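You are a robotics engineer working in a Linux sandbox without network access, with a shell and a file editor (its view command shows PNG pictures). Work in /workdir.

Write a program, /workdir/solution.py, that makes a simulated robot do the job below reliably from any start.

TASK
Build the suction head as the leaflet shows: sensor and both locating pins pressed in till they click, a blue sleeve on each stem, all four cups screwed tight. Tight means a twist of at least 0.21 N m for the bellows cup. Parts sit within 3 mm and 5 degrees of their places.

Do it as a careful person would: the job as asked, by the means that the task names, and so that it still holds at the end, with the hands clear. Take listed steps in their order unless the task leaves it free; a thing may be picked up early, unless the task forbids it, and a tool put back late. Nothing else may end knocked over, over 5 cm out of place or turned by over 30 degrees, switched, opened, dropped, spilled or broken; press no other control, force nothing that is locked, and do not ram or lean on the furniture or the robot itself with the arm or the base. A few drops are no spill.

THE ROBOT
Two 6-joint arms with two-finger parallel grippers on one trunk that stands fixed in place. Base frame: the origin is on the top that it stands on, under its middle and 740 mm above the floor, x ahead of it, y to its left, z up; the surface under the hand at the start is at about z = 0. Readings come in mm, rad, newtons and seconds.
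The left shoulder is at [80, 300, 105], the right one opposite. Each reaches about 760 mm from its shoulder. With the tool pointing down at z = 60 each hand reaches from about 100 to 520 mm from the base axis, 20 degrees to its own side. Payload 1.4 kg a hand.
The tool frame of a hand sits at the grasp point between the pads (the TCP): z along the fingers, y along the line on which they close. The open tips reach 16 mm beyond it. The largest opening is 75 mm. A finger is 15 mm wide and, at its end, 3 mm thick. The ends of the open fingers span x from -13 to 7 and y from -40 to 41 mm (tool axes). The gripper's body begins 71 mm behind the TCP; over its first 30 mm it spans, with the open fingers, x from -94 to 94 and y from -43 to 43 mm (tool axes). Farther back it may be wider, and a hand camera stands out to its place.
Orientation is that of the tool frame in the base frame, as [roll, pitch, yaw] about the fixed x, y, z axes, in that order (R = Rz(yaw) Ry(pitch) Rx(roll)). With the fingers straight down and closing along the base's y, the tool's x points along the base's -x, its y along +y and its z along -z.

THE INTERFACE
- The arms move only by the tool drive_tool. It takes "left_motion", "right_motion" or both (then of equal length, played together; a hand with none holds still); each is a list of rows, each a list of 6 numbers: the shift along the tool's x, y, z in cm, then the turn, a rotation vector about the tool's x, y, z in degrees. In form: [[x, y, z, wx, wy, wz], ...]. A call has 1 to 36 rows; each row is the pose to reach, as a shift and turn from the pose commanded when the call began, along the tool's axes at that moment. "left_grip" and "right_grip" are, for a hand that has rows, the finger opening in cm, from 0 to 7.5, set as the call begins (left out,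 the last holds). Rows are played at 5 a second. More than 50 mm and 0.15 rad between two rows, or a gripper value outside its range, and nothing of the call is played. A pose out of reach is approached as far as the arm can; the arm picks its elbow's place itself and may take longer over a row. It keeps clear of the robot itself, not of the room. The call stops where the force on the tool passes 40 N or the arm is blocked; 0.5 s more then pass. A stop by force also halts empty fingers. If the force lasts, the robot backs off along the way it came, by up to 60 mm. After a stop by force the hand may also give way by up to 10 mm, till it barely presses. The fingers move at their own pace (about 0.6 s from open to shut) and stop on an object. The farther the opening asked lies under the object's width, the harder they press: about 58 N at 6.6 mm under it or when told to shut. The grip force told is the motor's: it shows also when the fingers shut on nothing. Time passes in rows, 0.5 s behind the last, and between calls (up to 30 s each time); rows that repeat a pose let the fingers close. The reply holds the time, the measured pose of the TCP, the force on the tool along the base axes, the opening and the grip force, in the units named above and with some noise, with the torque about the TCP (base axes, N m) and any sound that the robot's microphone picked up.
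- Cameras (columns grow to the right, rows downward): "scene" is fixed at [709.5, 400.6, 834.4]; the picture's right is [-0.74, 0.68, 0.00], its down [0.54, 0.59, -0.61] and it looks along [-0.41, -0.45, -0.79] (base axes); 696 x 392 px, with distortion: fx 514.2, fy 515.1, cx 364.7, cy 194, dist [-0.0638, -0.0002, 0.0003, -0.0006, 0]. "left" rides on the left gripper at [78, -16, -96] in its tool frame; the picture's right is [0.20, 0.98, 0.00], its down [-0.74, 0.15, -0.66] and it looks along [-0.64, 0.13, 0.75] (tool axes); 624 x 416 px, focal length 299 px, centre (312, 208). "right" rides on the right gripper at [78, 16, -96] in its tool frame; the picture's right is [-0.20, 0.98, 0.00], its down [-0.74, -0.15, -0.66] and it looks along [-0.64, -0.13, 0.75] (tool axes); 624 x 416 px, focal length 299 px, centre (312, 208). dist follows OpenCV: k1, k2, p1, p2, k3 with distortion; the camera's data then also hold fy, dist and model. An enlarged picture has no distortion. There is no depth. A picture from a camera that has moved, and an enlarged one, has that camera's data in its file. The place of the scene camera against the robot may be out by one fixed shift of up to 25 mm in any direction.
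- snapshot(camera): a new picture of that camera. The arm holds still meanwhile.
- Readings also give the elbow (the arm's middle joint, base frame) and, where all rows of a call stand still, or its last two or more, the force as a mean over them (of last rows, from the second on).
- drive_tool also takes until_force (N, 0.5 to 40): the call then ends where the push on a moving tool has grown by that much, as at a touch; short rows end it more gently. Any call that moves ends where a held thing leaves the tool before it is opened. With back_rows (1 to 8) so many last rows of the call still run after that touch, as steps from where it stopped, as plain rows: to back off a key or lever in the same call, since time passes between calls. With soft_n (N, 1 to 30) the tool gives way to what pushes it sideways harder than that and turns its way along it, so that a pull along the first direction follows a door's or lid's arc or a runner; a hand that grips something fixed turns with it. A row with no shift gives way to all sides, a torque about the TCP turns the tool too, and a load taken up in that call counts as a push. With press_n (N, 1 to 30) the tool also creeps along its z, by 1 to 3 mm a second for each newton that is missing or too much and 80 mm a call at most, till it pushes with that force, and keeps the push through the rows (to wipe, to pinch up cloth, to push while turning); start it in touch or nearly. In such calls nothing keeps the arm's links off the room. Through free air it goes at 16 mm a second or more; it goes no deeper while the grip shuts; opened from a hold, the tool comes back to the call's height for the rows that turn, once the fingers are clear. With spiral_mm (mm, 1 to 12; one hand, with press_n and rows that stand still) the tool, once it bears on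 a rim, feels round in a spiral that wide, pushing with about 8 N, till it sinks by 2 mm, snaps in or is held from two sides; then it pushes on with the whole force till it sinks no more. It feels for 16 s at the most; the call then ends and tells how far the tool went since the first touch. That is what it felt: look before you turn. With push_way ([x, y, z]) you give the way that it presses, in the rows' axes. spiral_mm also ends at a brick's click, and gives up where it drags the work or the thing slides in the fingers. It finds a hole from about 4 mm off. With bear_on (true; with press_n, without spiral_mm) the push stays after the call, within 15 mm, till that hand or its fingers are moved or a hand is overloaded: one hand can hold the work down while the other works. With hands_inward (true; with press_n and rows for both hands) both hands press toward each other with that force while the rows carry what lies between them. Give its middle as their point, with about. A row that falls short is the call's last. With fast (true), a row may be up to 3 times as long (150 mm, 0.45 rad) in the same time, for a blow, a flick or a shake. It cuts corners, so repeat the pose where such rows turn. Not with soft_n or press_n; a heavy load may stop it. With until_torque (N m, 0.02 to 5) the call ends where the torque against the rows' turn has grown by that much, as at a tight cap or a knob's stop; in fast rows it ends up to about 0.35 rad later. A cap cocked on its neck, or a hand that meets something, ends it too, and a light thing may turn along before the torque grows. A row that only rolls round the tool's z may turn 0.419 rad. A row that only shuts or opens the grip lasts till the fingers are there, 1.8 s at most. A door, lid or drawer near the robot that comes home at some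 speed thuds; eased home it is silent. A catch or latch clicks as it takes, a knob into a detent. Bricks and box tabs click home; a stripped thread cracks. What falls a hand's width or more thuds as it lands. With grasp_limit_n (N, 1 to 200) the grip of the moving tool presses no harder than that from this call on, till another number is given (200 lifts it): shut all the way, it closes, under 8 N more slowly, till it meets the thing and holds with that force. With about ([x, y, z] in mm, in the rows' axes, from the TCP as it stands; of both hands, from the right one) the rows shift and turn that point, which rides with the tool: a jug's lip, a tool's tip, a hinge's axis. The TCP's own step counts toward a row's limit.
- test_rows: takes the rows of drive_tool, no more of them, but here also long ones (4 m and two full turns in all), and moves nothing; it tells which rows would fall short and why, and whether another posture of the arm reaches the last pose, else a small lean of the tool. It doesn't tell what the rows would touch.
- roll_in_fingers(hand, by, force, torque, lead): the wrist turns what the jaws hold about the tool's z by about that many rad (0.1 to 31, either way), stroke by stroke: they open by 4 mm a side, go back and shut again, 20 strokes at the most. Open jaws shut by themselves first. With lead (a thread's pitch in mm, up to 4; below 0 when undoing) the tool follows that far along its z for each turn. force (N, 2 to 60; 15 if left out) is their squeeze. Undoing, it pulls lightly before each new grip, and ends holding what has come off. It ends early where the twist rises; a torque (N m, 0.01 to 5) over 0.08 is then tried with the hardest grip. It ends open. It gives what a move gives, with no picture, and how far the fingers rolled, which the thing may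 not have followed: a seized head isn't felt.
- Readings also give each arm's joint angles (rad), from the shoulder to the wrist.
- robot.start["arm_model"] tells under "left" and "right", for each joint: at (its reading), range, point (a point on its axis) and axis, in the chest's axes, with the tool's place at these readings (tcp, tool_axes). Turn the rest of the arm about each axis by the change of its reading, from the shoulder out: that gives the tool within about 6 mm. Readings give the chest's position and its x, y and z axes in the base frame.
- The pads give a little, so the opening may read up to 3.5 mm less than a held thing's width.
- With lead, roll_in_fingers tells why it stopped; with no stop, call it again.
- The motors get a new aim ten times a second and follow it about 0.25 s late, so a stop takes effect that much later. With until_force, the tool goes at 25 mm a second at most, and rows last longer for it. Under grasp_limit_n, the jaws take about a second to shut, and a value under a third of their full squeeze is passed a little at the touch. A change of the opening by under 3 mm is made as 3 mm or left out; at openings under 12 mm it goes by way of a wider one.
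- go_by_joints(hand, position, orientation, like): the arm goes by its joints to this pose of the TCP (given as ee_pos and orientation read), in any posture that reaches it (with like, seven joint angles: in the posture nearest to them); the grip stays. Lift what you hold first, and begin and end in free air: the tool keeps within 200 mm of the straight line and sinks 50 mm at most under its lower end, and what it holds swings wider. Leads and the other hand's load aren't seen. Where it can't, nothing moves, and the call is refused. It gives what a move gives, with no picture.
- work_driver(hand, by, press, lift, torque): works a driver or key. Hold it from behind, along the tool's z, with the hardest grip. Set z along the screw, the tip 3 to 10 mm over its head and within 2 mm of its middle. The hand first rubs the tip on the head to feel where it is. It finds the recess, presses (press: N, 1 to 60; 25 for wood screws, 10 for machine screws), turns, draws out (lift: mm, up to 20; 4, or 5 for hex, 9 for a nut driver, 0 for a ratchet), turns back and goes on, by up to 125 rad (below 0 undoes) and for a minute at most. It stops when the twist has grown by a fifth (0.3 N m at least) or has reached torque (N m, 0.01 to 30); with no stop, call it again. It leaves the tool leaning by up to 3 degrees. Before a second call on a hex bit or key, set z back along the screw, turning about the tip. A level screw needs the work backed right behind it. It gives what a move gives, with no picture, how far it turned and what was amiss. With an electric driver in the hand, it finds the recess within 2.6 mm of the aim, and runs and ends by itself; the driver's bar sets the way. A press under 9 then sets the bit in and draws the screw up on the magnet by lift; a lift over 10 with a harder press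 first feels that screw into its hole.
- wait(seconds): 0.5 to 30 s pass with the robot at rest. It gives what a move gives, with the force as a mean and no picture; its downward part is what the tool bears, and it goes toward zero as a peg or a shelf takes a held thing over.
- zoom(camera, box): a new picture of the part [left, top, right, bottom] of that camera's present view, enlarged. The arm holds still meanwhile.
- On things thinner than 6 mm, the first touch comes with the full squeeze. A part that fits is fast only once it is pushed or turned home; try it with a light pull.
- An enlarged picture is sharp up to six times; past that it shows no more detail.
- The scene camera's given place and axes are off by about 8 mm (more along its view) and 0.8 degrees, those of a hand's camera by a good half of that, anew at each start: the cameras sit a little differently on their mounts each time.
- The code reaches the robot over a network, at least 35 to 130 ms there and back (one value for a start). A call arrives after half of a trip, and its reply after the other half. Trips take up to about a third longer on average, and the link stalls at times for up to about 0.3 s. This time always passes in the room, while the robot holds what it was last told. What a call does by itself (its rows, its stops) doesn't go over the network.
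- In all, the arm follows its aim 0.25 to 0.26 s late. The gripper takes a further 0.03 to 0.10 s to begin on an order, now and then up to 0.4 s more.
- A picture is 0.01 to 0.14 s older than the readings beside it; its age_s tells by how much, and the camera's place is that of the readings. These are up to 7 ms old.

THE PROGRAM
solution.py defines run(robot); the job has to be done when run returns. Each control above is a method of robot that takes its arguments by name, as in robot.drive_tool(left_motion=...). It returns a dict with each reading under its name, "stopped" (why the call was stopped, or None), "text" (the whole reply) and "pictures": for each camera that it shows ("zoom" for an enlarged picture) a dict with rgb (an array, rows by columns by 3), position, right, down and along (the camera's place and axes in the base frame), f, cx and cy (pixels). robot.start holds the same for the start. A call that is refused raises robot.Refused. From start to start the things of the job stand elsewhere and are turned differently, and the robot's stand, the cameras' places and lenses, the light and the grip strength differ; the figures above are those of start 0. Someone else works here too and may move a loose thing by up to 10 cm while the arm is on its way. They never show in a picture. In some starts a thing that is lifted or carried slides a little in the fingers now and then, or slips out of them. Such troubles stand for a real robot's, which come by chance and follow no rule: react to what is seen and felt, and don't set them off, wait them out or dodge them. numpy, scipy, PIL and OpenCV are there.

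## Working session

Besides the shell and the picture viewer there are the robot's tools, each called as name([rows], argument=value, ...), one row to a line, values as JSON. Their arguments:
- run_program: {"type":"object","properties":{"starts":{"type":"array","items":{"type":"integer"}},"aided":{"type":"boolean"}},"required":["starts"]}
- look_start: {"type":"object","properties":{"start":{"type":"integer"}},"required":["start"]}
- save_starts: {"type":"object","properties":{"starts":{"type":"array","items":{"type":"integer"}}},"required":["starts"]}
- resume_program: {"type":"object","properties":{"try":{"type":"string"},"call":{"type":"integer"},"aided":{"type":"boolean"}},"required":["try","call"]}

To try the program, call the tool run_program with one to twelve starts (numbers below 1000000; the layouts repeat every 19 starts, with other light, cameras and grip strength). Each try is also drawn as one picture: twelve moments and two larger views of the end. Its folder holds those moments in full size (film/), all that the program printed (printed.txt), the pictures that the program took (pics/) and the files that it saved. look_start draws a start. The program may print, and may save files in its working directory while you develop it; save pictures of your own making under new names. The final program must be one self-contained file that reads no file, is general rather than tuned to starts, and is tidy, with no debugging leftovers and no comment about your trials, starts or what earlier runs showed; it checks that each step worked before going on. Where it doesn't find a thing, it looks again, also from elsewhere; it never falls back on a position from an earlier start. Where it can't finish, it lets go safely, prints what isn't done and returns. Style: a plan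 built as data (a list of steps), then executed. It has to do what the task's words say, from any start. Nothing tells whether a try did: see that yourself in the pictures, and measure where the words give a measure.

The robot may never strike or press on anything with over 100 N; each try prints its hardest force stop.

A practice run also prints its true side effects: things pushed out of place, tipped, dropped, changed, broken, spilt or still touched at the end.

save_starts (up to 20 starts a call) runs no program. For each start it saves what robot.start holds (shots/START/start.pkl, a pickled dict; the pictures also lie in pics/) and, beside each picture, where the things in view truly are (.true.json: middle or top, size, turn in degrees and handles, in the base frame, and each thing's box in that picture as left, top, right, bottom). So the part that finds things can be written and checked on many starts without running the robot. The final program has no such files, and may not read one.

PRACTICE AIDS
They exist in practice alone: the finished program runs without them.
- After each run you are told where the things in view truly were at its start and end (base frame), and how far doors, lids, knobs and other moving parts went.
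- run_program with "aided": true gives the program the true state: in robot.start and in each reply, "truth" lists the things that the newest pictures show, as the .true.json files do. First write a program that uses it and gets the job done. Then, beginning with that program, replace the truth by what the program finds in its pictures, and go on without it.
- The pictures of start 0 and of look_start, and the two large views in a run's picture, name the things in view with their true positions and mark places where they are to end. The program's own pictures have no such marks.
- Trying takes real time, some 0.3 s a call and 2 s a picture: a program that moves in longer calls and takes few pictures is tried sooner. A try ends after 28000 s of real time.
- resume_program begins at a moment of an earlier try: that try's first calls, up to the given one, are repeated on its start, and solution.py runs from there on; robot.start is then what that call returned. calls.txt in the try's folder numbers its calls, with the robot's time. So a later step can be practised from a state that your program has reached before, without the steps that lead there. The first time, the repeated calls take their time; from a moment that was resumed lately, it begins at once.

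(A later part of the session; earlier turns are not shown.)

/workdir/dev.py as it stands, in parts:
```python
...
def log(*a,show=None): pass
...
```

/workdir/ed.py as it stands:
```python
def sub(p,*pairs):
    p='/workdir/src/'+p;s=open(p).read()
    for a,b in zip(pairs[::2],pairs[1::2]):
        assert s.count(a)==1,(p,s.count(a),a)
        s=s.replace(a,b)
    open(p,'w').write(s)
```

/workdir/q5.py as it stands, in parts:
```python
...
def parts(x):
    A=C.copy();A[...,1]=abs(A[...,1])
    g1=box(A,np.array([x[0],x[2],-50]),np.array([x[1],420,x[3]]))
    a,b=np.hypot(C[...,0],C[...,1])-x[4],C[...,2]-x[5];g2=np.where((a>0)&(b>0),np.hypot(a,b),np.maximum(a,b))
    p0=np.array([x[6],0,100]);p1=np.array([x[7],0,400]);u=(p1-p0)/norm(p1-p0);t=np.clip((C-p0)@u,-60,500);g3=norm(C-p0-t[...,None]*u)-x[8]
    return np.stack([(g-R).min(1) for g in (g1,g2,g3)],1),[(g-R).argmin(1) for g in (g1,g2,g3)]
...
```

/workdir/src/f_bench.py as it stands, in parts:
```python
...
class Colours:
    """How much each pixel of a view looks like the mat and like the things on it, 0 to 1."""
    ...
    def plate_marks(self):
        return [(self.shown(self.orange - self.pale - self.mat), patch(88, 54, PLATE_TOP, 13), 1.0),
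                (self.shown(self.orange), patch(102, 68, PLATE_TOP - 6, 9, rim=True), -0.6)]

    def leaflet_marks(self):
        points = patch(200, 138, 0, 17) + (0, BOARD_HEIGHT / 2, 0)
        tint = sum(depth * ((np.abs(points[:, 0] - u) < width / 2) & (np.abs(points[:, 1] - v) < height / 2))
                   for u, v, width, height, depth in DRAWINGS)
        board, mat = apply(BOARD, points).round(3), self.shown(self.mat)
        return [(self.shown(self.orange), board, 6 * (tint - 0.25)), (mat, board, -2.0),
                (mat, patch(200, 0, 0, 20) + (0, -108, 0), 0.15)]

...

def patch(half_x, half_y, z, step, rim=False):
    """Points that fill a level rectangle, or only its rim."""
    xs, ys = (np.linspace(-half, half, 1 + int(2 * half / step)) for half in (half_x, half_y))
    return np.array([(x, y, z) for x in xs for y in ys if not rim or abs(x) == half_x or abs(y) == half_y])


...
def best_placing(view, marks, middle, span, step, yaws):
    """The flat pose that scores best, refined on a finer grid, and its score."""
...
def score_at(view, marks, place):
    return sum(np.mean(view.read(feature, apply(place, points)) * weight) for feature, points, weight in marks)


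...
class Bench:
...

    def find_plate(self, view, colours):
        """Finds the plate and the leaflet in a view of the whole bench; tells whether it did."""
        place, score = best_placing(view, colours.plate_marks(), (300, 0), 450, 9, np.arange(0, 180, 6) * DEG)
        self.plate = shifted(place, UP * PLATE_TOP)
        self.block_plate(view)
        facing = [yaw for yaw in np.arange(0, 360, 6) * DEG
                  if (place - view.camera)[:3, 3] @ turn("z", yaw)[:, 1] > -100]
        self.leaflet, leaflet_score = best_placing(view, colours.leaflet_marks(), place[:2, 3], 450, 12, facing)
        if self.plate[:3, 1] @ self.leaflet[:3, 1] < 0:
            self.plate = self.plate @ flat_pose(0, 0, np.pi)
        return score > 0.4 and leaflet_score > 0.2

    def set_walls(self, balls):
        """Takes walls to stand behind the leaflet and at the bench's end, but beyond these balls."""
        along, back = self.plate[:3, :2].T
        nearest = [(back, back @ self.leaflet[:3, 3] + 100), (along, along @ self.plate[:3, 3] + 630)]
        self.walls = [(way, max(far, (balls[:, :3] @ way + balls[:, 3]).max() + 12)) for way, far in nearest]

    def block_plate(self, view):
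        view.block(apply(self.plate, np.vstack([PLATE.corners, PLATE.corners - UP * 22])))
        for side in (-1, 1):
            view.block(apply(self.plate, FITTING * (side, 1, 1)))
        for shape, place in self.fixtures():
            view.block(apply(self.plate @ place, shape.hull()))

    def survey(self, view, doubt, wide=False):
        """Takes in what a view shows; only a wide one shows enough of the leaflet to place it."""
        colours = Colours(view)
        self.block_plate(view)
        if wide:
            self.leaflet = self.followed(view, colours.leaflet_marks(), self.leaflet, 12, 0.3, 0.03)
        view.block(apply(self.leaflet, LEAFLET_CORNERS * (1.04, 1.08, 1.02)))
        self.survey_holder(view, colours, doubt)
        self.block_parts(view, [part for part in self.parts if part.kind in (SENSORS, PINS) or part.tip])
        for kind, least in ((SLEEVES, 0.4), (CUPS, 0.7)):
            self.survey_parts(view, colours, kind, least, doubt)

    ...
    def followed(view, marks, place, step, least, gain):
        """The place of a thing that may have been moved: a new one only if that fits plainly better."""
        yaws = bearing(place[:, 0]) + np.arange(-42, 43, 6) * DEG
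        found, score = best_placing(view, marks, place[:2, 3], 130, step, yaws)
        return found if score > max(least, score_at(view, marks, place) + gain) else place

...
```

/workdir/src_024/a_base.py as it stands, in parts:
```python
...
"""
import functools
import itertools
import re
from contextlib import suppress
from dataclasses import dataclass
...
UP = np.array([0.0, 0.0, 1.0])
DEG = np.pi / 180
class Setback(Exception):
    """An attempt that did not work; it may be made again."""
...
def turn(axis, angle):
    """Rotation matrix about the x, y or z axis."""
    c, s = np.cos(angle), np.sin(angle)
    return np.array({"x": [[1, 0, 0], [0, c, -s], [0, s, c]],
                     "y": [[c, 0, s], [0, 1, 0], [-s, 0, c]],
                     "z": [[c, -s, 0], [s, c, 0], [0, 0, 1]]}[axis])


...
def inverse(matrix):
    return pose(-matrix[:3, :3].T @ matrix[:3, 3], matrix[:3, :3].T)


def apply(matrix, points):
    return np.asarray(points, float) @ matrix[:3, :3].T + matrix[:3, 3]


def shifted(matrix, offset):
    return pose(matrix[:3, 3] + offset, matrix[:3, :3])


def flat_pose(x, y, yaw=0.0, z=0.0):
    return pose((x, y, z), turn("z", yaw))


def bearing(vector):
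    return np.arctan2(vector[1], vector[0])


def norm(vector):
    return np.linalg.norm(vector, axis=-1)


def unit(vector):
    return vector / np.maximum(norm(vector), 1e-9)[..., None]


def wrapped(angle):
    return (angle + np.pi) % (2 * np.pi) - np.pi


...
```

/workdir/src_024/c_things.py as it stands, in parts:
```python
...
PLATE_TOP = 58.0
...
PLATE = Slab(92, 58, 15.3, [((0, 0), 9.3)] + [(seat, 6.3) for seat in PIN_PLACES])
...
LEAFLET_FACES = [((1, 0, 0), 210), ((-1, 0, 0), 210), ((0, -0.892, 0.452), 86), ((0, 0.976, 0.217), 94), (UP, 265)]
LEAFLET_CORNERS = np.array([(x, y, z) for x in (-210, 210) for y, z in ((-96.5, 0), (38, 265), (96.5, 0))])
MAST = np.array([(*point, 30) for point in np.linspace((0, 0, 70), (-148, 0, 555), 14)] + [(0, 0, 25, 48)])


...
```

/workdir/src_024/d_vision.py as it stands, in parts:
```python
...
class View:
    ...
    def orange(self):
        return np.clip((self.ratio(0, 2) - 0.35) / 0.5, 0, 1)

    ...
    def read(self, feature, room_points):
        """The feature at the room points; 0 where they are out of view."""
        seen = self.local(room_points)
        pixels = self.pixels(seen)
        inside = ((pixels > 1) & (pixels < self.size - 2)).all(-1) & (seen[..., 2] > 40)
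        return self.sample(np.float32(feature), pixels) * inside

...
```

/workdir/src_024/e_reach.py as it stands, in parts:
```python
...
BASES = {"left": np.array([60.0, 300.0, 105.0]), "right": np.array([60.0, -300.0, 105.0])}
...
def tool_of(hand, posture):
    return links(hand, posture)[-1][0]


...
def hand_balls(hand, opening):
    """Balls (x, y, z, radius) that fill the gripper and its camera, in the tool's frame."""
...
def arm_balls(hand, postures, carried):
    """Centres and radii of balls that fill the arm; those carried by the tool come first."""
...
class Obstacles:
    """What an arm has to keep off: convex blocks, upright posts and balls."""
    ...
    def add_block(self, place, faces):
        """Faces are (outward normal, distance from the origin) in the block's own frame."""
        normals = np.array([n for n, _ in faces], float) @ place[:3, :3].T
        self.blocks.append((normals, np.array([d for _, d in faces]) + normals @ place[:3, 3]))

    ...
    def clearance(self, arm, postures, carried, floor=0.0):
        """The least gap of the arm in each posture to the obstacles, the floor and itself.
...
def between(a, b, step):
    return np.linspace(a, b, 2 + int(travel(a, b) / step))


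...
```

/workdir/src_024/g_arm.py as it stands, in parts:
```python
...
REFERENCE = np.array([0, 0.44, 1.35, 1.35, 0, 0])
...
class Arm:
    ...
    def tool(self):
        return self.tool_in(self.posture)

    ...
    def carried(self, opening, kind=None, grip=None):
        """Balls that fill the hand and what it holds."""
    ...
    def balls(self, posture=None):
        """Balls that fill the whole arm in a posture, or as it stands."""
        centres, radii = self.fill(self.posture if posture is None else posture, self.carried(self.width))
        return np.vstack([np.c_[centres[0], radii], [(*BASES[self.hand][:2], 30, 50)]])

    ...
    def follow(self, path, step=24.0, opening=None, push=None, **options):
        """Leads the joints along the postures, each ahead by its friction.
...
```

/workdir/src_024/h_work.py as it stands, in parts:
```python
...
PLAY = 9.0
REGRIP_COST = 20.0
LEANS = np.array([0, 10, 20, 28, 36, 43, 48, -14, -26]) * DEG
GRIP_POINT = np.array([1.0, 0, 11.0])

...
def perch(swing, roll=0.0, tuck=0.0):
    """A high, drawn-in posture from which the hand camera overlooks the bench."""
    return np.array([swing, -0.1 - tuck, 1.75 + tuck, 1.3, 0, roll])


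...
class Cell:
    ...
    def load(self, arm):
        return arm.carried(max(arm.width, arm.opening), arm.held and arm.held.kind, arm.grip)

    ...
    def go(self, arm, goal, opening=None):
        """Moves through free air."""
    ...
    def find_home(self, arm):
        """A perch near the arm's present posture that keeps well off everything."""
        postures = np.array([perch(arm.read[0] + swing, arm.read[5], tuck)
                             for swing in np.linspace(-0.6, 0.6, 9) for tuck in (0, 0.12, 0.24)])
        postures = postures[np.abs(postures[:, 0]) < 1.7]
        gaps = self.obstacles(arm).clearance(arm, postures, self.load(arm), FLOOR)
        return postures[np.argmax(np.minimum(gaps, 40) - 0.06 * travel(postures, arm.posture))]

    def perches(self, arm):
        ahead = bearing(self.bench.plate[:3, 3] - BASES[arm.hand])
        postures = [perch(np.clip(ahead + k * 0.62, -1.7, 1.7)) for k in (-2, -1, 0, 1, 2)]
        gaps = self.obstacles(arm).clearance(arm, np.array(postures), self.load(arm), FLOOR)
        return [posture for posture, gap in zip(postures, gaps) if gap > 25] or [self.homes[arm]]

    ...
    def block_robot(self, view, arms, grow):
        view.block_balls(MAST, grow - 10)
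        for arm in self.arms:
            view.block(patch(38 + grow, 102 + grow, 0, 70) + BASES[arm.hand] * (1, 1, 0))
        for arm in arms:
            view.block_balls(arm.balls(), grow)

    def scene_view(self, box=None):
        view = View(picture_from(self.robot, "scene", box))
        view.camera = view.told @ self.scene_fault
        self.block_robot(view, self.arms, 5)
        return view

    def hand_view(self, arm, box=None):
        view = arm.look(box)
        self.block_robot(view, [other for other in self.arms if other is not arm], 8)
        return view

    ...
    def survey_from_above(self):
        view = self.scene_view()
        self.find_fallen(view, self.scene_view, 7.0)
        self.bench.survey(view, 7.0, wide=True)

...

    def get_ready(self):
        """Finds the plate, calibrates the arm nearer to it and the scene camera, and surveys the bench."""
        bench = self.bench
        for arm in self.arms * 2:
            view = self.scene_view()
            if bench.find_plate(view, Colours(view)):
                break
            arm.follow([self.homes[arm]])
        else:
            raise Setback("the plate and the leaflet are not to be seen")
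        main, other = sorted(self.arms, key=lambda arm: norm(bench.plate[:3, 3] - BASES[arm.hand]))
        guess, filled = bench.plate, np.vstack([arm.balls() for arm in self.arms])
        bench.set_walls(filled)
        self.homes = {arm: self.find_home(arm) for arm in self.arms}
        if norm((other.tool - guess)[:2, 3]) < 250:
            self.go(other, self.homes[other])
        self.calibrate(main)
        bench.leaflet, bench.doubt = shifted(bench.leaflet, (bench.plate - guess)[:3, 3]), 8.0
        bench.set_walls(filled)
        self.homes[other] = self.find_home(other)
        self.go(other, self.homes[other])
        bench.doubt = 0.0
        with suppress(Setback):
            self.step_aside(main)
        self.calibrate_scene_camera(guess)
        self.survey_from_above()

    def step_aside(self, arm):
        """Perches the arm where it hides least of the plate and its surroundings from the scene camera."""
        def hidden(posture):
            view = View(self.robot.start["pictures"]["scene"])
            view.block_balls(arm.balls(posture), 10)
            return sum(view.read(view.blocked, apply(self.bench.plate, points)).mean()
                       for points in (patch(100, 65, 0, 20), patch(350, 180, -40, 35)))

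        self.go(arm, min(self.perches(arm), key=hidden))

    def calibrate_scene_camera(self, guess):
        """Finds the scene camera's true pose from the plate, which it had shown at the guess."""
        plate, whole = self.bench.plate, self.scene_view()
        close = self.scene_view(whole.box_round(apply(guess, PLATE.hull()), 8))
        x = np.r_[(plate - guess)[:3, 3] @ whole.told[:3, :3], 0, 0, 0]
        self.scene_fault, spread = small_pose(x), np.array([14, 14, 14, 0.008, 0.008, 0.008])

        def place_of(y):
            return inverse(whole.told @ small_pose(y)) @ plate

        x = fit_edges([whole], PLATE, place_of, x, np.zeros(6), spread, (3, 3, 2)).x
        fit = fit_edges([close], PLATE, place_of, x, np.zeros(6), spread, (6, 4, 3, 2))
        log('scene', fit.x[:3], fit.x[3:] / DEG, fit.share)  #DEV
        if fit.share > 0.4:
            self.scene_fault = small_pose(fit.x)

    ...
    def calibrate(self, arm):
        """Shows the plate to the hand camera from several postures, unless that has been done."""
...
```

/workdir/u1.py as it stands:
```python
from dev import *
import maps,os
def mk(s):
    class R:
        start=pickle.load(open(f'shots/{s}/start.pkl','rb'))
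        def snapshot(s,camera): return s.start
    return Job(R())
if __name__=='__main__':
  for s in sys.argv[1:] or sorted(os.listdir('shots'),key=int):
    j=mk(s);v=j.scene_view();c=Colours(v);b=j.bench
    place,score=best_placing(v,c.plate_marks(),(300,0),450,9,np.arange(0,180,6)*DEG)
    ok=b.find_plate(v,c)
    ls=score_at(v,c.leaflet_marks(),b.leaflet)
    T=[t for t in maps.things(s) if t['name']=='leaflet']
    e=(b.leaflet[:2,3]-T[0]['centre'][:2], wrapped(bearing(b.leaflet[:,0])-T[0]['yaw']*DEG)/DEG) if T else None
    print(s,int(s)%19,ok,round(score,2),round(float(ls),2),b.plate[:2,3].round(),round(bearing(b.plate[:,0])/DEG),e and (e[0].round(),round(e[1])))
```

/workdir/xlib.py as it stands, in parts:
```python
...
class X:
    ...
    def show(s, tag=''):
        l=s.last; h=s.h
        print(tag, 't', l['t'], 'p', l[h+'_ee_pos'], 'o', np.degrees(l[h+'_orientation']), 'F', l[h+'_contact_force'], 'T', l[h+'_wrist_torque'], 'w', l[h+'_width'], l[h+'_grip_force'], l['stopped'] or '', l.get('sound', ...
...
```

View /workdir/v/a.png

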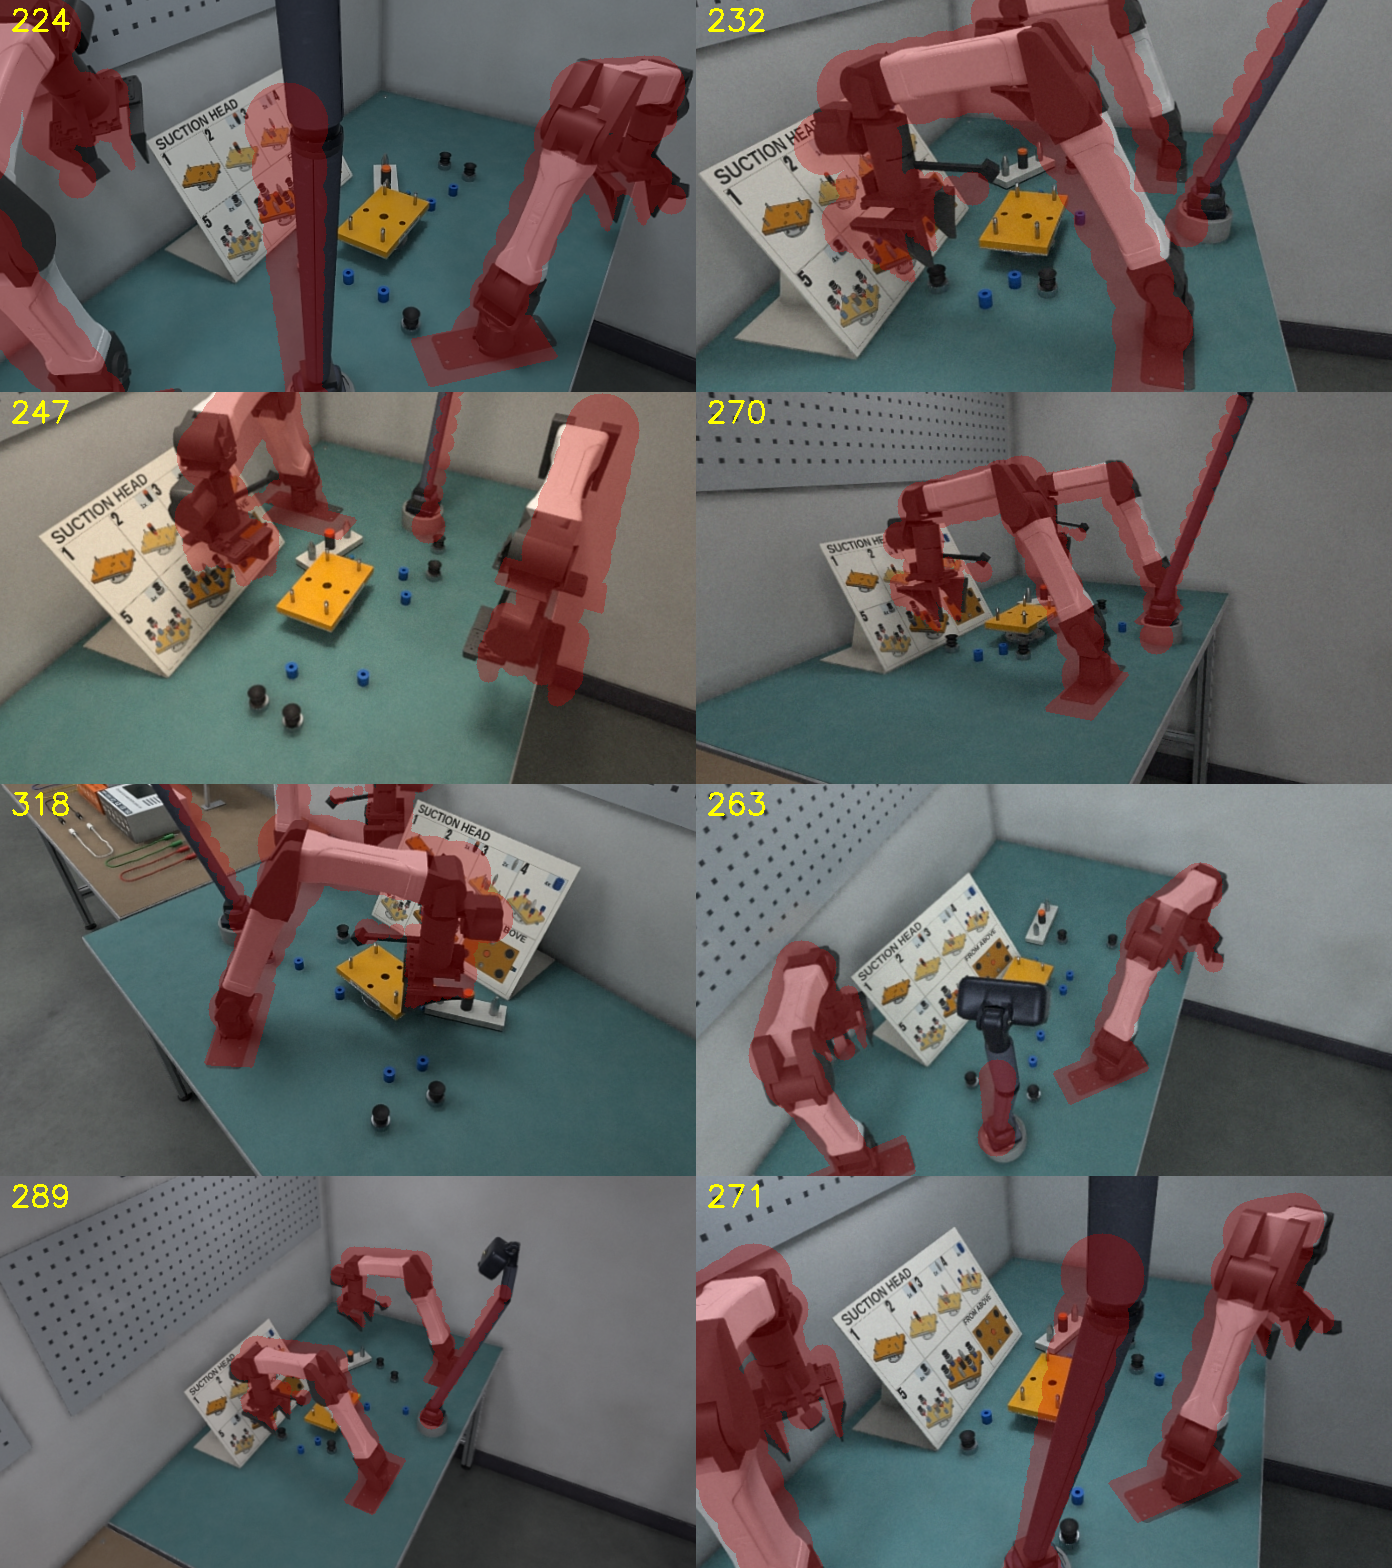

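```bash
cd /workdir && cat t3.py | head -40; cat > u4.py <<'E'
from u1 import *
import collections
R,L=pickle.load(open('u3.pkl','rb'))
P=collections.defaultdict(list);LF=collections.defaultdict(list)
for s,r in R.items():
    if r[1]>.8 and r[2]>.45:P[int(s)%19].append(r[3]);LF[int(s)%19].append(r[4])
for q in (perch(0),perch(0,0,.24),perch(0,0,.33),REFERENCE):
    T=tool_of('left',q);c,r=arm_balls('left',q,hand_balls('left',75));print(T[:3,3]-BASES['left']*(1,1,0),T[:3,2],'reach',(norm(c[0,:,:2]-BASES['left'][:2])+r).max().round(),'cam',apply(T,(78,-16,-96))-BASES['left']*(1,1,0))
for k in range(19):
    pl=P[k][0];lf=LF[k][0] if k not in L else flat_pose(*L[k]['centre'][:2],L[k]['yaw']*DEG)
    rel=inverse(pl)@lf
    out=[]
    for s in [s for s in R if int(s)%19==k][:1]:
        j=mk(s);o=Obstacles();o.add_block(lf,LEAFLET_FACES)
        for a in j.arms:
            C=a.carried(75);g=lambda q:o.clearance(a,np.array(q),C,-999).min().round()
            sw=a.read[0]
            out.append((round(sw,2),round(a.read[5],2),g([a.posture]),g(between(a.posture,perch(sw,a.read[5],.24),10)),g([perch(sw,r,.24) for r in np.linspace(-1.5,1.5,13)]),g([perch(x,0,.24) for x in np.linspace(-1.7,1.7,25)])))
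    print(k,rel[:2,3].round(),round(bearing(rel[:,0])/DEG),*[np.array(o) for o in out])
sw=collections.defaultdict(list)
for s in R:
    j=mk(s);sw[int(s)%19].append([a.read[0] for a in j.arms]+[a.tool[2,3] for a in j.arms])
for k in range(19):print(k,np.min(sw[k],0),np.max(sw[k],0))
E
python u4.py
```

```text
from dev import *
from maps import things
import time,types
def world(s):
    d=pickle.load(open(f'shots/{s}/start.pkl','rb'));J=Job(types.SimpleNamespace(start=d));B=J.bench
    v=View(d['pictures']['scene']);J.block_robot(v,J.arms,5);B.find_plate(v,Colours(v));T={(t['name'],tuple(np.round(np.array(t['centre'])/8))):t for t in things(s)+things(s+19)}.values();B.doubt=0
    for t in T:
        k={'spacer sleeve':SLEEVES,'bellows cup':CUPS}.get(t['name'])
        if k and all(norm(p.spot[:2]-t['centre'][:2])>15 for p in B.parts):B.parts.append(Part(k,np.r_[t['centre'][:2],0.],5))
    pins=[np.array(t['centre']) for t in T if t['name']=='locating pin'];sen=[np.array(t['centre']) for t in T if t['name']=='part sensor'][0]
    B.set_holder(flat_pose(*sen[:2],bearing(pins[0]-sen),20),1)
    e=[t for t in T if t['name']=='leaflet']
    if e: sh=np.r_[np.array(e[0]['centre'][:2])-B.leaflet[:2,3],0];B.leaflet=shifted(B.leaflet,sh);B.plate=shifted(B.plate,sh*.8)
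    B.set_walls(np.vstack([a.balls() for a in J.arms]));J.homes={a:J.find_home(a) for a in J.arms}
    for a in J.arms:a.read=J.homes[a]
    main=min(J.arms,key=lambda a:norm(B.plate[:3,3]-BASES[a.hand]));main.sightings=[1]
    return J,B,main
if __name__=='__main__':
  for s in [int(a) for a in sys.argv[1:]] or range(19):
    J,B,main=world(s);o=[];t0=time.time()
    for st in PLAN[1:]:
        g=J.choose(st)
        if not g:o.append('NONE' if any(p.kind is st.kind for p in B.parts) else '-')
        else:
            c,h,sp=J.best_heading(g.arm,st,g.grip);g.arm.sightings=[1]
            o.append(f"{g.arm.hand[0]}{lean_of(g.grip)/DEG:.0f}"+(f's{g.slant}' if g.slant else '')+f":{g.cost:.0f}/{c:.0f}"+(f'({sp/DEG:.0f})' if sp else ''));B.parts.remove(g.part)
        B.built[st.key]=st.kind.home
    print(s,' '.join(o),f'{time.time()-t0:.0f}s',flush=True)
[245.19   0.   163.83] [ 0.19  0.   -0.98] reach 356.0 cam [150.33 -16.   243.22]
[183.5    0.   150.03] [ 0.19  0.   -0.98] reach 294.0 cam [ 88.65 -16.   229.42]
[161.49   0.   141.11] [ 0.19  0.   -0.98] reach 272.0 cam [ 66.64 -16.   220.5 ]
[341.02   0.   108.77] [ 0.  0. -1.] reach 485.0 cam [262.86 -16.   204.65]
0 [-78. 271.] 2 [-0.01  0.01 52.   41.   40.   41.  ] [  0.21  -0.2   36.    28.   -20.   -34.  ]
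1 [-104.  276.] -4 [-0.01  0.01 52.   41.   40.   41.  ] [-1.03  1.03 52.   52.   40.   41.  ]
2 [-67. 255.] -4 [-0.18  0.18 52.   26.   40.   38.  ] [-1.08  1.08 52.   52.   40.   41.  ]
3 [-186.  207.] 12 [-0.01  0.01 52.   41.   40.   41.  ] [ 0.21 -0.21 11.   11.   40.   41.  ]
4 [-109.  266.] 0 [-0.01  0.01 45.   41.   40.   41.  ] [ 0.01 -0.01 52.   41.   40.   41.  ]
5 [ 17. 257.] 1 [-0.19  0.19 29.   29.   40.   41.  ] [-1.08  1.08 52.   52.   40.   41.  ]
6 [-45. 247.] -2 [-0.17  0.18 52.   27.   40.   40.  ] [ 0.01 -0.01 52.   41.   40.   41.  ]
7 [-47. 269.] 8 [-0.2   0.19  1.    1.   40.   34.  ] [-1.08  1.08 52.   52.   40.   41.  ]
8 [ 36. 266.] -2 [-0.19  0.19 26.   26.   40.   41.  ] [-1.08  1.08 52.   52.   40.   41.  ]
9 [ 75. 240.] 4 [-0.21  0.19 52.   52.   40.   41.  ] [-1.08  1.08 52.   52.   40.   41.  ]
10 [-41. 288.] 0 [-0.17  0.18 52.   47.   40.   41.  ] [-1.08  1.08 52.   52.   40.   41.  ]
11 [ 33. 247.] 3 [-0.2   0.19 52.   52.   40.   41.  ] [-1.08  1.08 52.   52.   40.   41.  ]
12 [-96. 228.] -2 [-0.01  0.01 52.   41.   40.   41.  ] [-1.03  1.02 52.   52.   40.   41.  ]
13 [-78. 186.] 13 [-0.19  0.19 39.   32.   12.    3.  ] [-1.03  1.02 52.   52.   40.   41.  ]
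14 [-31. 274.] 1 [-0.19  0.2  -2.   -2.   40.   41.  ] [ 0.01 -0.01 52.   41.   40.   41.  ]
15 [-34. 277.] 1 [-0.17  0.18 52.   31.   40.   41.  ] [-1.08  1.08 52.   52.   40.   41.  ]
16 [-50. 207.] -12 [-0.2   0.19 -8.   -8.   40.   34.  ] [-1.08  1.08 52.   52.   40.   41.  ]
17 [-177.  239.] -3 [-0.01  0.01 52.   41.   40.   41.  ] [-1.09  1.08 52.   52.   40.   41.  ]
18 [-92. 253.] 3 [-0.01  0.01 52.   41.   40.   41.  ] [ 0.01 -0.01 52.   41.   40.   41.  ]
0 [ -0.01   0.21 105.8  121.35] [ -0.01   0.21 106.   121.84]
1 [ -0.01  -1.03 119.6  121.52] [ -0.01  -1.03 119.8  121.92]
2 [ -0.18  -1.08 294.12 115.82] [ -0.17  -1.08 294.42 116.22]
3 [ -0.01   0.21 117.6  123.05] [ -0.01   0.21 117.9  123.35]
4 [ -0.01   0.01 109.8  122.08] [ -0.01   0.01 110.1  122.29]
5 [ -0.19  -1.08 138.39 115.51] [ -0.19  -1.08 138.99 115.72]
6 [ -0.18   0.01 293.63 124.18] [ -0.17   0.01 294.03 124.68]
7 [ -0.2   -1.08 141.58 115.62] [ -0.2   -1.08 141.89 116.02]
8 [ -0.2   -1.08 146.68 115.13] [ -0.19  -1.08 147.28 115.43]
9 [ -0.21  -1.09 123.27 115.32] [ -0.21  -1.08 123.58 115.62]
10 [ -0.18  -1.09 294.32 115.13] [ -0.17  -1.08 294.72 115.53]
11 [ -0.2   -1.08 134.28 115.92] [ -0.2   -1.08 134.49 116.42]
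12 [ -0.01  -1.03 126.2  122.74] [ -0.01  -1.03 126.5  123.04]
13 [ -0.19  -1.03 126.19 125.22] [ -0.19  -1.03 126.49 125.43]
14 [ -0.2    0.01 135.89 121.79] [ -0.19   0.01 136.29 122.09]
15 [ -0.18  -1.09 293.72 114.73] [ -0.17  -1.08 294.03 115.13]
16 [ -0.2   -1.09 138.59 115.52] [ -0.19  -1.08 138.89 116.12]
17 [ -0.01  -1.09 116.61 116.01] [ -0.01  -1.08 116.81 116.22]
18 [ -0.01   0.01 115.8  121.49] [ -0.01   0.01 116.3  121.79]
```

```bash
cd /workdir && cat ed.py && cat > u5.py <<'E'
from u1 import *
# the mast's head by triangulation
obs={'263':(306,215),'289':(497,80),'215':(152,312),'217':(170,88),'6':(222,130)}
A=np.zeros((3,3));b=np.zeros(3);rays=[]
for s,u in obs.items():
    v=mk(s).scene_view();d=unit(v.camera[:3,:3]@np.r_[(np.array(u)-v.centre)/v.f,1]);M=np.eye(3)-np.outer(d,d);A+=M;b+=M@v.camera[:3,3];rays.append((M,v.camera[:3,3],v.f))
x=np.linalg.solve(A,b);print(x,[(norm(M@(x-c)).round(),(norm(x-c)/f).round(2)) for M,c,f in rays])
E
python u5.py
```

```text
def sub(p,*pairs):
    p='/workdir/src/'+p;s=open(p).read()
    for a,b in zip(pairs[::2],pairs[1::2]):
        assert s.count(a)==1,(p,s.count(a),a)
        s=s.replace(a,b)
    open(p,'w').write(s)
[-111.09  -19.44  655.59] [(np.float64(13.0), np.float64(1.2)), (np.float64(11.0), np.float64(2.66)), (np.float64(8.0), np.float64(1.44)), (np.float64(6.0), np.float64(0.58)), (np.float64(8.0), np.float64(1.24))]
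```

```bash
cd /workdir && cat > e.py <<'E'
from ed import sub
sub('c_things.py','''MAST = np.array([(*point, 30) for point in np.linspace((0, 0, 70), (-148, 0, 555), 14)] + [(0, 0, 25, 48)])''',
'''MAST = np.array([(*point, 30) for point in np.linspace((0, 0, 70), (-148, 0, 555), 14)]
                + [(0, 0, 25, 48), (-150, 0, 605, 32), (-115, -48, 655, 38), (-115, 10, 655, 38)])''')
sub('f_bench.py','''def patch(half_x''','''class Collage:
    """Views that are read as one: each point as the mean of those that show it."""

    def __init__(self, views):
        self.views = views

    def marks(self, marks_of):
        groups = zip(*(marks_of(Colours(view)) for view in self.views))
        return [([mark[0] for mark in group], *group[0][1:]) for group in groups]

    def read(self, features, room_points):
        showing = sum(view.read(view.blocked == 0, room_points) for view in self.views)
        total = sum(view.read(feature, room_points) for view, feature in zip(self.views, features))
        return total / np.maximum(showing, 1)


def patch(half_x''',
'''    def find_plate(self, view, colours):
        """Finds the plate and the leaflet in a view of the whole bench; tells whether it did."""
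        place, score = best_placing(view, colours.plate_marks(), (300, 0), 450, 9, np.arange(0, 180, 6) * DEG)
        self.plate = shifted(place, UP * PLATE_TOP)
        self.block_plate(view)
        facing = [yaw for yaw in np.arange(0, 360, 6) * DEG
                  if (place - view.camera)[:3, 3] @ turn("z", yaw)[:, 1] > -100]
        self.leaflet, leaflet_score = best_placing(view, colours.leaflet_marks(), place[:2, 3], 450, 12, facing)
        if self.plate[:3, 1] @ self.leaflet[:3, 1] < 0:
            self.plate = self.plate @ flat_pose(0, 0, np.pi)
        return score > 0.4 and leaflet_score > 0.2
''','''    def find_plate(self, views):
        """Finds the plate and the leaflet that faces it; returns how plainly the two show, 0 to 1."""
        whole = Collage(copy.deepcopy(views))
        place, score = best_placing(whole, whole.marks(Colours.plate_marks), (300, 0), 450, 9, np.arange(0, 3.1, 0.1))
        self.plate = shifted(place, UP * PLATE_TOP)
        for view in whole.views:
            self.block_plate(view)
        marks, yaws = whole.marks(Colours.leaflet_marks), np.arange(-24, 25, 6) * DEG
        sides = [(*best_placing(whole, marks, apply(side, (0, 300, 0)), 230, 12, bearing(side[:, 0]) + yaws), side)
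                 for side in (self.plate, self.plate @ flat_pose(0, 0, np.pi))]
        self.leaflet, leaflet_score, self.plate = max(sides, key=lambda side: side[1])
        self.scores = score, leaflet_score  #DEV
        return min(score, leaflet_score / 0.6)
''')
sub('a_base.py','import functools','import copy\nimport functools')
sub('h_work.py','''        self.block_robot(view, self.arms, 5)
        return view''','''        self.block_robot(view, self.arms, 5)
        view.blocked[view.orange() > 0.5] = 0
        return view''')
E
python e.py; cat > u3.py <<'E'
from u1 import *
import collections
from multiprocessing import Pool
S=sorted(os.listdir('shots'),key=int)
R0,L=pickle.load(open('u3.pkl','rb'))
P=collections.defaultdict(list);LF=collections.defaultdict(list)
for s,r in R0.items():
    if r[1]>.8 and r[2]>.45:P[int(s)%19].append(np.r_[r[3][:2,3],np.exp(1j*bearing(r[3][:,0]))]);LF[int(s)%19].append(r[4])
P={k:np.mean(v,0) for k,v in P.items()}
def f(s):
    j=mk(s);b=j.bench;views=[j.scene_view()]
    if 'h' in sys.argv: views+=[j.hand_view(a) for a in j.arms]
    q=b.find_plate(views);return s,q,b.scores,b.plate,b.leaflet
if __name__=='__main__':
  n=0
  for s,q,sc,pl,lf in Pool(2).map(f,S):
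    k=int(s)%19;T=L.get(k)
    e=(lf[:2,3]-T['centre'][:2], wrapped(bearing(lf[:,0])-T['yaw']*DEG)/DEG) if T else None
    pe=pl[:2,3]-P[k][:2].real;pa=wrapped(bearing(pl[:,0])-np.angle(P[k][2]))/DEG;n+=q<.7
    if q<.7 or norm(pe)>45 or abs(pa)>3 or e and (norm(e[0]-pe)>33 or abs(e[1])>4):
        print(s,k,round(q,2),np.round(sc,2),pe.round(),round(pa),e and ((e[0]-pe).round(),round(e[1])))
  print(n,len(S))
E
time OMP_NUM_THREADS=1 python u3.py
```

```text
18 18 0.58 [0.85 0.35] [ 3. 18.] 2 (array([ 21., -12.]), -4)
19 0 0.68 [0.98 0.41] [ -6. -30.] 1 (array([13., -2.]), 1)
25 6 0.56 [0.56 0.62] [14.  8.] -1 (array([-13.,   3.]), 0)
37 18 0.65 [0.81 0.39] [-3. 48.] 2 (array([ 29., -24.]), -1)
101 6 0.51 [0.51 0.59] [-4.  8.] 3 (array([-17.,   2.]), 1)
207 17 0.68 [0.91 0.41] [-18.  36.] 0 (array([  4., -15.]), 1)
208 18 0.44 [0.44 0.46] [-21.  30.] 2 (array([ 25., -12.]), -1)
209 0 0.61 [0.97 0.36] [-15.  -3.] -2 (array([ 5., -6.]), -2)
212 3 0.2 [0.2  0.43] [ -4. -13.] 0 (array([13., -5.]), -1)
217 8 0.53 [0.96 0.32] [-3. -4.] 0 (array([3., 2.]), -1)
224 15 0.26 [0.94 0.16] [ 14. -26.] 1 (array([-2.,  4.]), -3)
227 18 0.6 [0.6 0.5] [-3. 18.] 0 (array([25., -7.]), 1)
232 4 0.44 [0.88 0.26] [-19. -21.] 1 (array([244.,  69.]), 9)
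234 6 0.93 [0.93 0.58] [-2. -8.] 0 (array([-26.,   8.]), 5)
246 18 0.55 [0.55 0.51] [-21.  12.] 2 (array([33., -8.]), -2)
247 0 0.49 [0.91 0.29] [-39. -36.] -1 (array([ 5., -6.]), 0)
250 3 0.68 [0.68 0.5 ] [-7.  5.] -1 (array([  9., -10.]), 1)
255 8 0.77 [0.77 0.55] [51.  2.] -2 (array([13., -5.]), 2)
263 16 0.27 [0.55 0.16] [ 67. -14.] 78 (array([-154.,   67.]), 118)
265 18 0.5 [0.5  0.48] [-48.  -9.] 0 (array([25.,  4.]), 1)
270 4 0.63 [0.75 0.38] [ 29. -27.] 7 (array([-10., -36.]), 5)
271 5 0.7 [0.7  0.54] [-27.  -9.] -2 (array([11., 13.]), -1)
272 6 0.52 [0.52 0.58] [ 26. -10.] 2 (array([-12.,   6.]), 0)
284 18 0.84 [0.89 0.51] [0. 0.] 2 (array([33., -7.]), -4)
285 0 0.46 [0.97 0.28] [ -9. -18.] -1 (array([13., -2.]), -2)
289 4 0.34 [0.34 0.35] [-10.  30.] 1 (array([-8., -2.]), -3)
303 18 0.26 [0.26 0.4 ] [-18.   3.] 3 (array([ 33., -10.]), -1)
308 4 0.57 [0.85 0.34] [-16.  54.] 1 (array([ -0., -10.]), 0)
318 14 0.63 [0.75 0.38] [-14. -31.] -1 (array([ 8., 24.]), -4)
26 158
real	1m7.561s
user	1m51.139s
sys	0m2.022s
```

```bash
cd /workdir && time OMP_NUM_THREADS=1 python u3.py h
```

```text
2 2 0.47 [0.98 0.28] [  1. -23.] 0 (array([12., 49.]), 4)
4 4 0.66 [0.92 0.4 ] [-10.   3.] 1 (array([-4.,  1.]), 2)
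6 6 0.81 [0.81 0.55] [16. 14.] -4 (array([-3.,  0.]), 0)
10 10 0.7 [0.97 0.42] [ -7. -15.] 1 (array([24., -2.]), 0)
18 18 0.63 [0.63 0.42] [-3. 21.] 2 (array([ 25., -15.]), -4)
21 2 0.54 [0.97 0.32] [-20.  16.] 1 (array([23.,  7.]), 8)
29 10 0.61 [0.96 0.36] [-16.   6.] -1 (array([18., -3.]), 0)
37 18 0.61 [0.61 0.4 ] [-3. 48.] 2 (array([ 25., -20.]), -4)
101 6 0.64 [0.64 0.39] [ 4. -2.] 3 (array([-10.,  11.]), 6)
207 17 0.67 [0.91 0.4 ] [-18.  36.] 0 (array([  4., -15.]), 1)
208 18 0.5 [0.5  0.53] [-21.  24.] 2 (array([25.,  4.]), -1)
211 2 0.62 [0.98 0.37] [13. -2.] 0 (array([ 4., 13.]), 7)
212 3 0.22 [0.22 0.27] [185.  -1.] -1 (array([-176.,  -15.]), -7)
215 6 0.51 [0.74 0.3 ] [ 16. -20.] 6 (array([-6., 13.]), 8)
217 8 0.52 [0.96 0.31] [-3. -4.] 0 (array([ 3., -2.]), 1)
227 18 0.54 [0.54 0.53] [-6.  9.] 6 (array([28., -6.]), -1)
230 2 0.47 [0.98 0.28] [-8. -2.] 0 (array([ 8., 25.]), 8)
232 4 0.43 [0.87 0.26] [-19. -27.] 1 (array([244.,  73.]), 9)
234 6 0.65 [0.86 0.39] [-2. -8.] 3 (array([-6., 15.]), 8)
246 18 0.68 [0.68 0.56] [-21.  12.] 2 (array([33., -8.]), -2)
247 0 0.56 [0.78 0.34] [-45. -36.] -1 (array([21., -6.]), -6)
249 2 0.51 [0.97 0.31] [  7. -11.] 0 (array([ 8., 25.]), 7)
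250 3 0.68 [0.68 0.47] [-7.  5.] -1 (array([13., -6.]), -2)
253 6 0.69 [0.69 0.45] [26.  8.] -14 (array([4., 3.]), -2)
255 8 0.77 [0.77 0.5 ] [51.  2.] -2 (array([17., -5.]), 2)
263 16 0.27 [0.55 0.16] [ 67. -14.] 78 (array([-154.,   67.]), 118)
265 18 0.45 [0.45 0.4 ] [-48.   0.] 0 (array([33., -4.]), -2)
268 2 0.61 [0.97 0.36] [10.  1.] 0 (array([ 4., 25.]), 4)
269 3 0.69 [0.84 0.41] [  8. -19.] 2 (array([ 7., -4.]), -2)
270 4 0.69 [0.75 0.41] [ 26. -12.] 8 (array([ -3., -17.]), 1)
271 5 0.7 [0.7  0.54] [-27.  -9.] -2 (array([11.,  9.]), 0)
272 6 0.7 [0.7  0.43] [16. -8.] -1 (array([-6., 16.]), 2)
276 10 0.69 [0.96 0.41] [-7. 18.] 1 (array([8., 2.]), -2)
280 14 0.72 [0.72 0.51] [-8.  8.] -9 (array([18., 17.]), 3)
284 18 0.81 [0.81 0.5 ] [-3.  3.] 2 (array([33., -4.]), -2)
285 0 0.58 [0.88 0.35] [-12. -15.] -1 (array([13., -2.]), -6)
287 2 0.66 [0.92 0.4 ] [ 7. 16.] 1 (array([23., -1.]), 2)
289 4 0.25 [0.33 0.15] [224. -15.] 30 (array([-217.,   30.]), 2)
291 6 0.71 [0.95 0.42] [16. -8.] -1 (array([3., 3.]), 5)
303 18 0.43 [0.43 0.4 ] [-18.   6.] 3 (array([ 29., -24.]), 1)
306 2 0.54 [0.96 0.33] [-5.  4.] 0 (array([12., 13.]), 8)
308 4 0.6 [0.8  0.36] [-13.  51.] 1 (array([ 24., -27.]), 8)
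310 6 0.5 [0.82 0.3 ] [-32.  -4.] 0 (array([2., 0.]), 14)
318 14 0.75 [0.75 0.46] [-14. -19.] 8 (array([10., 13.]), -4)
38 158
real	2m31.185s
user	4m9.596s
sys	0m7.066s
```

```bash
cd /workdir && cat > e.py <<'E'
from ed import sub
s=open('src/f_bench.py').read()
a=s.index('class Collage');b=s.index('def patch(half_x');s=s[:a]+s[b:]
a=s.index('    def find_plate(self, views)');b=s.index('    def set_walls')
s=s[:a]+'''    def find_plate(self, views):
        """Finds the plate and the leaflet that faces it, each in the view that shows it best.

        Returns how plainly the two show, 0 to 1.
        """
        looks, score_of = [Colours(view) for view in copy.deepcopy(views)], operator.itemgetter(1)
        place, score = max((best_placing(look.view, look.plate_marks(), (300, 0), 450, 9, np.arange(0, 180, 6) * DEG)
                            for look in looks), key=score_of)
        self.plate, found = shifted(place, UP * PLATE_TOP), []
        for look, side in itertools.product(looks, (self.plate, self.plate @ flat_pose(0, 0, np.pi))):
            self.block_plate(look.view)
            yaws = bearing(side[:, 0]) + np.arange(-24, 25, 6) * DEG
            found.append((*best_placing(look.view, look.leaflet_marks(), apply(side, (0, 300, 0)), 230, 12, yaws), side))
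        self.leaflet, leaflet_score, self.plate = max(found, key=score_of)
        self.scores = score, leaflet_score  #DEV
        log('found', score, leaflet_score, self.plate[:2, 3], bearing(self.plate[:, 0]) / DEG, self.leaflet[:2, 3], bearing(self.leaflet[:, 0]) / DEG)  #DEV
        return min(score, leaflet_score / 0.6)

'''+s[b:]
open('src/f_bench.py','w').write(s)
sub('a_base.py','import itertools\n','import itertools\nimport operator\n')
s=open('src/h_work.py').read()
a=s.index('    def get_ready(self)');b=s.index('    def step_aside')
s=s[:a]+'''    def by_nearness(self):
        """The arms, the one nearer to the plate first."""
        return sorted(self.arms, key=lambda arm: norm(self.bench.plate[:3, 3] - BASES[arm.hand]))

    def more_views(self):
        """Gives ever new views of a bench that is hardly known yet, for which the arms stay drawn in."""
        yield [self.scene_view()]
        for arm in self.arms:
            self.homes[arm] = perch(arm.read[0], arm.read[5], TUCKED)
            arm.follow([self.homes[arm]])
        yield [self.scene_view()] + [self.hand_view(arm) for arm in self.arms]
        for arm in self.by_nearness():
            for posture in self.perches(arm, TUCKED):
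                with suppress(Setback):
                    self.go(arm, posture)
                    yield [self.scene_view(), self.hand_view(arm)]

    def locate(self):
        """Finds the plate and the leaflet roughly. The longer it takes, the less plainly they need show."""
        views = []
        for count, more in enumerate(self.more_views()):
            views += more
            if self.bench.find_plate(views) > 0.7 - 0.05 * count:
                return
        raise Setback("the plate and the leaflet are not to be seen")

    def get_ready(self):
        """Finds the plate, calibrates the arm nearer to it and the scene camera, and surveys the bench."""
        bench, filled = self.bench, np.vstack([arm.balls() for arm in self.arms])
        self.locate()
        main, other = self.by_nearness()
        bench.set_walls(filled)
        self.homes = {arm: self.find_home(arm) for arm in self.arms}
        if norm((other.tool - bench.plate)[:2, 3]) < 250:
            self.go(other, self.homes[other])
        self.calibrate(main)
        with suppress(Setback):
            ahead = bearing(bench.leaflet[:3, 3] - BASES[main.hand])
            self.go(main, min(self.perches(main), key=lambda posture: abs(posture[0] - ahead)))
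            bench.follow_leaflet(Colours(self.hand_view(main)))
        with suppress(Setback):
            self.step_aside(main)
        self.calibrate_scene_camera()
        bench.follow_leaflet(Colours(self.scene_view()))
        bench.set_walls(filled)
        bench.doubt = 8.0
        self.homes = {arm: self.find_home(arm) for arm in self.arms}
        self.go(other, self.homes[other])
        bench.doubt = 0.0
        self.survey_from_above()

'''+s[b:]
open('src/h_work.py','w').write(s)
sub('h_work.py','''    def perches(self, arm):
        ahead = bearing(self.bench.plate[:3, 3] - BASES[arm.hand])
        postures = [perch(np.clip(ahead + k * 0.62, -1.7, 1.7)) for k in (-2, -1, 0, 1, 2)]''',
'''    def perches(self, arm, tuck=0.0):
        ahead = bearing(self.bench.plate[:3, 3] - BASES[arm.hand])
        postures = [perch(np.clip(ahead + k * 0.62, -1.7, 1.7), 0, tuck) for k in (0, 1, -1, 2, -2)]''',
'REGRIP_COST = 20.0\n','REGRIP_COST = 20.0\nTUCKED = 0.24\n',
'for tuck in (0, 0.12, 0.24)])','for tuck in (0, TUCKED / 2, TUCKED)])',
'''    def calibrate_scene_camera(self, guess):
        """Finds the scene camera's true pose from the plate, which it had shown at the guess."""
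        plate, whole = self.bench.plate, self.scene_view()
        close =''','''    def calibrate_scene_camera(self):
        """Finds the scene camera's true pose from where it shows the plate."""
        plate, whole = self.bench.plate, self.scene_view()
        guess, score = best_placing(whole, Colours(whole).plate_marks(), plate[:2, 3], 80, 6, [bearing(plate[:, 0])])
        guess = shifted(guess, UP * PLATE_TOP) if score > 0.25 else plate
        close =''',
"log('scene', fit.x[:3], fit.x[3:] / DEG, fit.share)","log('scene', score, (plate - guess)[:2, 3], fit.x[:3], fit.x[3:] / DEG, fit.share, fit.count, show=([close], PLATE, fit))",
'''        self.bench.survey(view, 7.0, wide=True)''','''        self.bench.follow_leaflet(view)
        self.bench.survey(view, 7.0)''',
'bench.follow_leaflet(Colours(self.hand_view(main)))','bench.follow_leaflet(self.hand_view(main))',
'bench.follow_leaflet(Colours(self.scene_view()))','bench.follow_leaflet(self.scene_view())')
sub('f_bench.py','''    def survey(self, view, doubt, wide=False):
        """Takes in what a view shows; only a wide one shows enough of the leaflet to place it."""
        colours = Colours(view)
        self.block_plate(view)
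        if wide:
            self.leaflet = self.followed(view, colours.leaflet_marks(), self.leaflet, 12, 0.3, 0.03)
''','''    def follow_leaflet(self, view):
        """Places the leaflet anew from a view that shows much of it."""
        self.block_plate(view)
        self.leaflet = self.followed(view, Colours(view).leaflet_marks(), self.leaflet, 12, 0.3, 0.03)
        log('leaflet', score_at(view, Colours(view).leaflet_marks(), self.leaflet), self.leaflet[:2, 3], bearing(self.leaflet[:, 0]) / DEG)  #DEV

    def survey(self, view, doubt):
        """Takes in what a view shows of the holder and the parts."""
        colours = Colours(view)
        self.block_plate(view)
''')
E
python e.py; sed -i 's/B.find_plate(v,Colours(v))/B.find_plate([v])/' t3.py; printf 'del PLAN[1:]\nrun=spied(run)\nQUIET[0]=True\n' > dv5.py; python build.py dv5.py; python -c "import solution"
```

```text
(no output)
```

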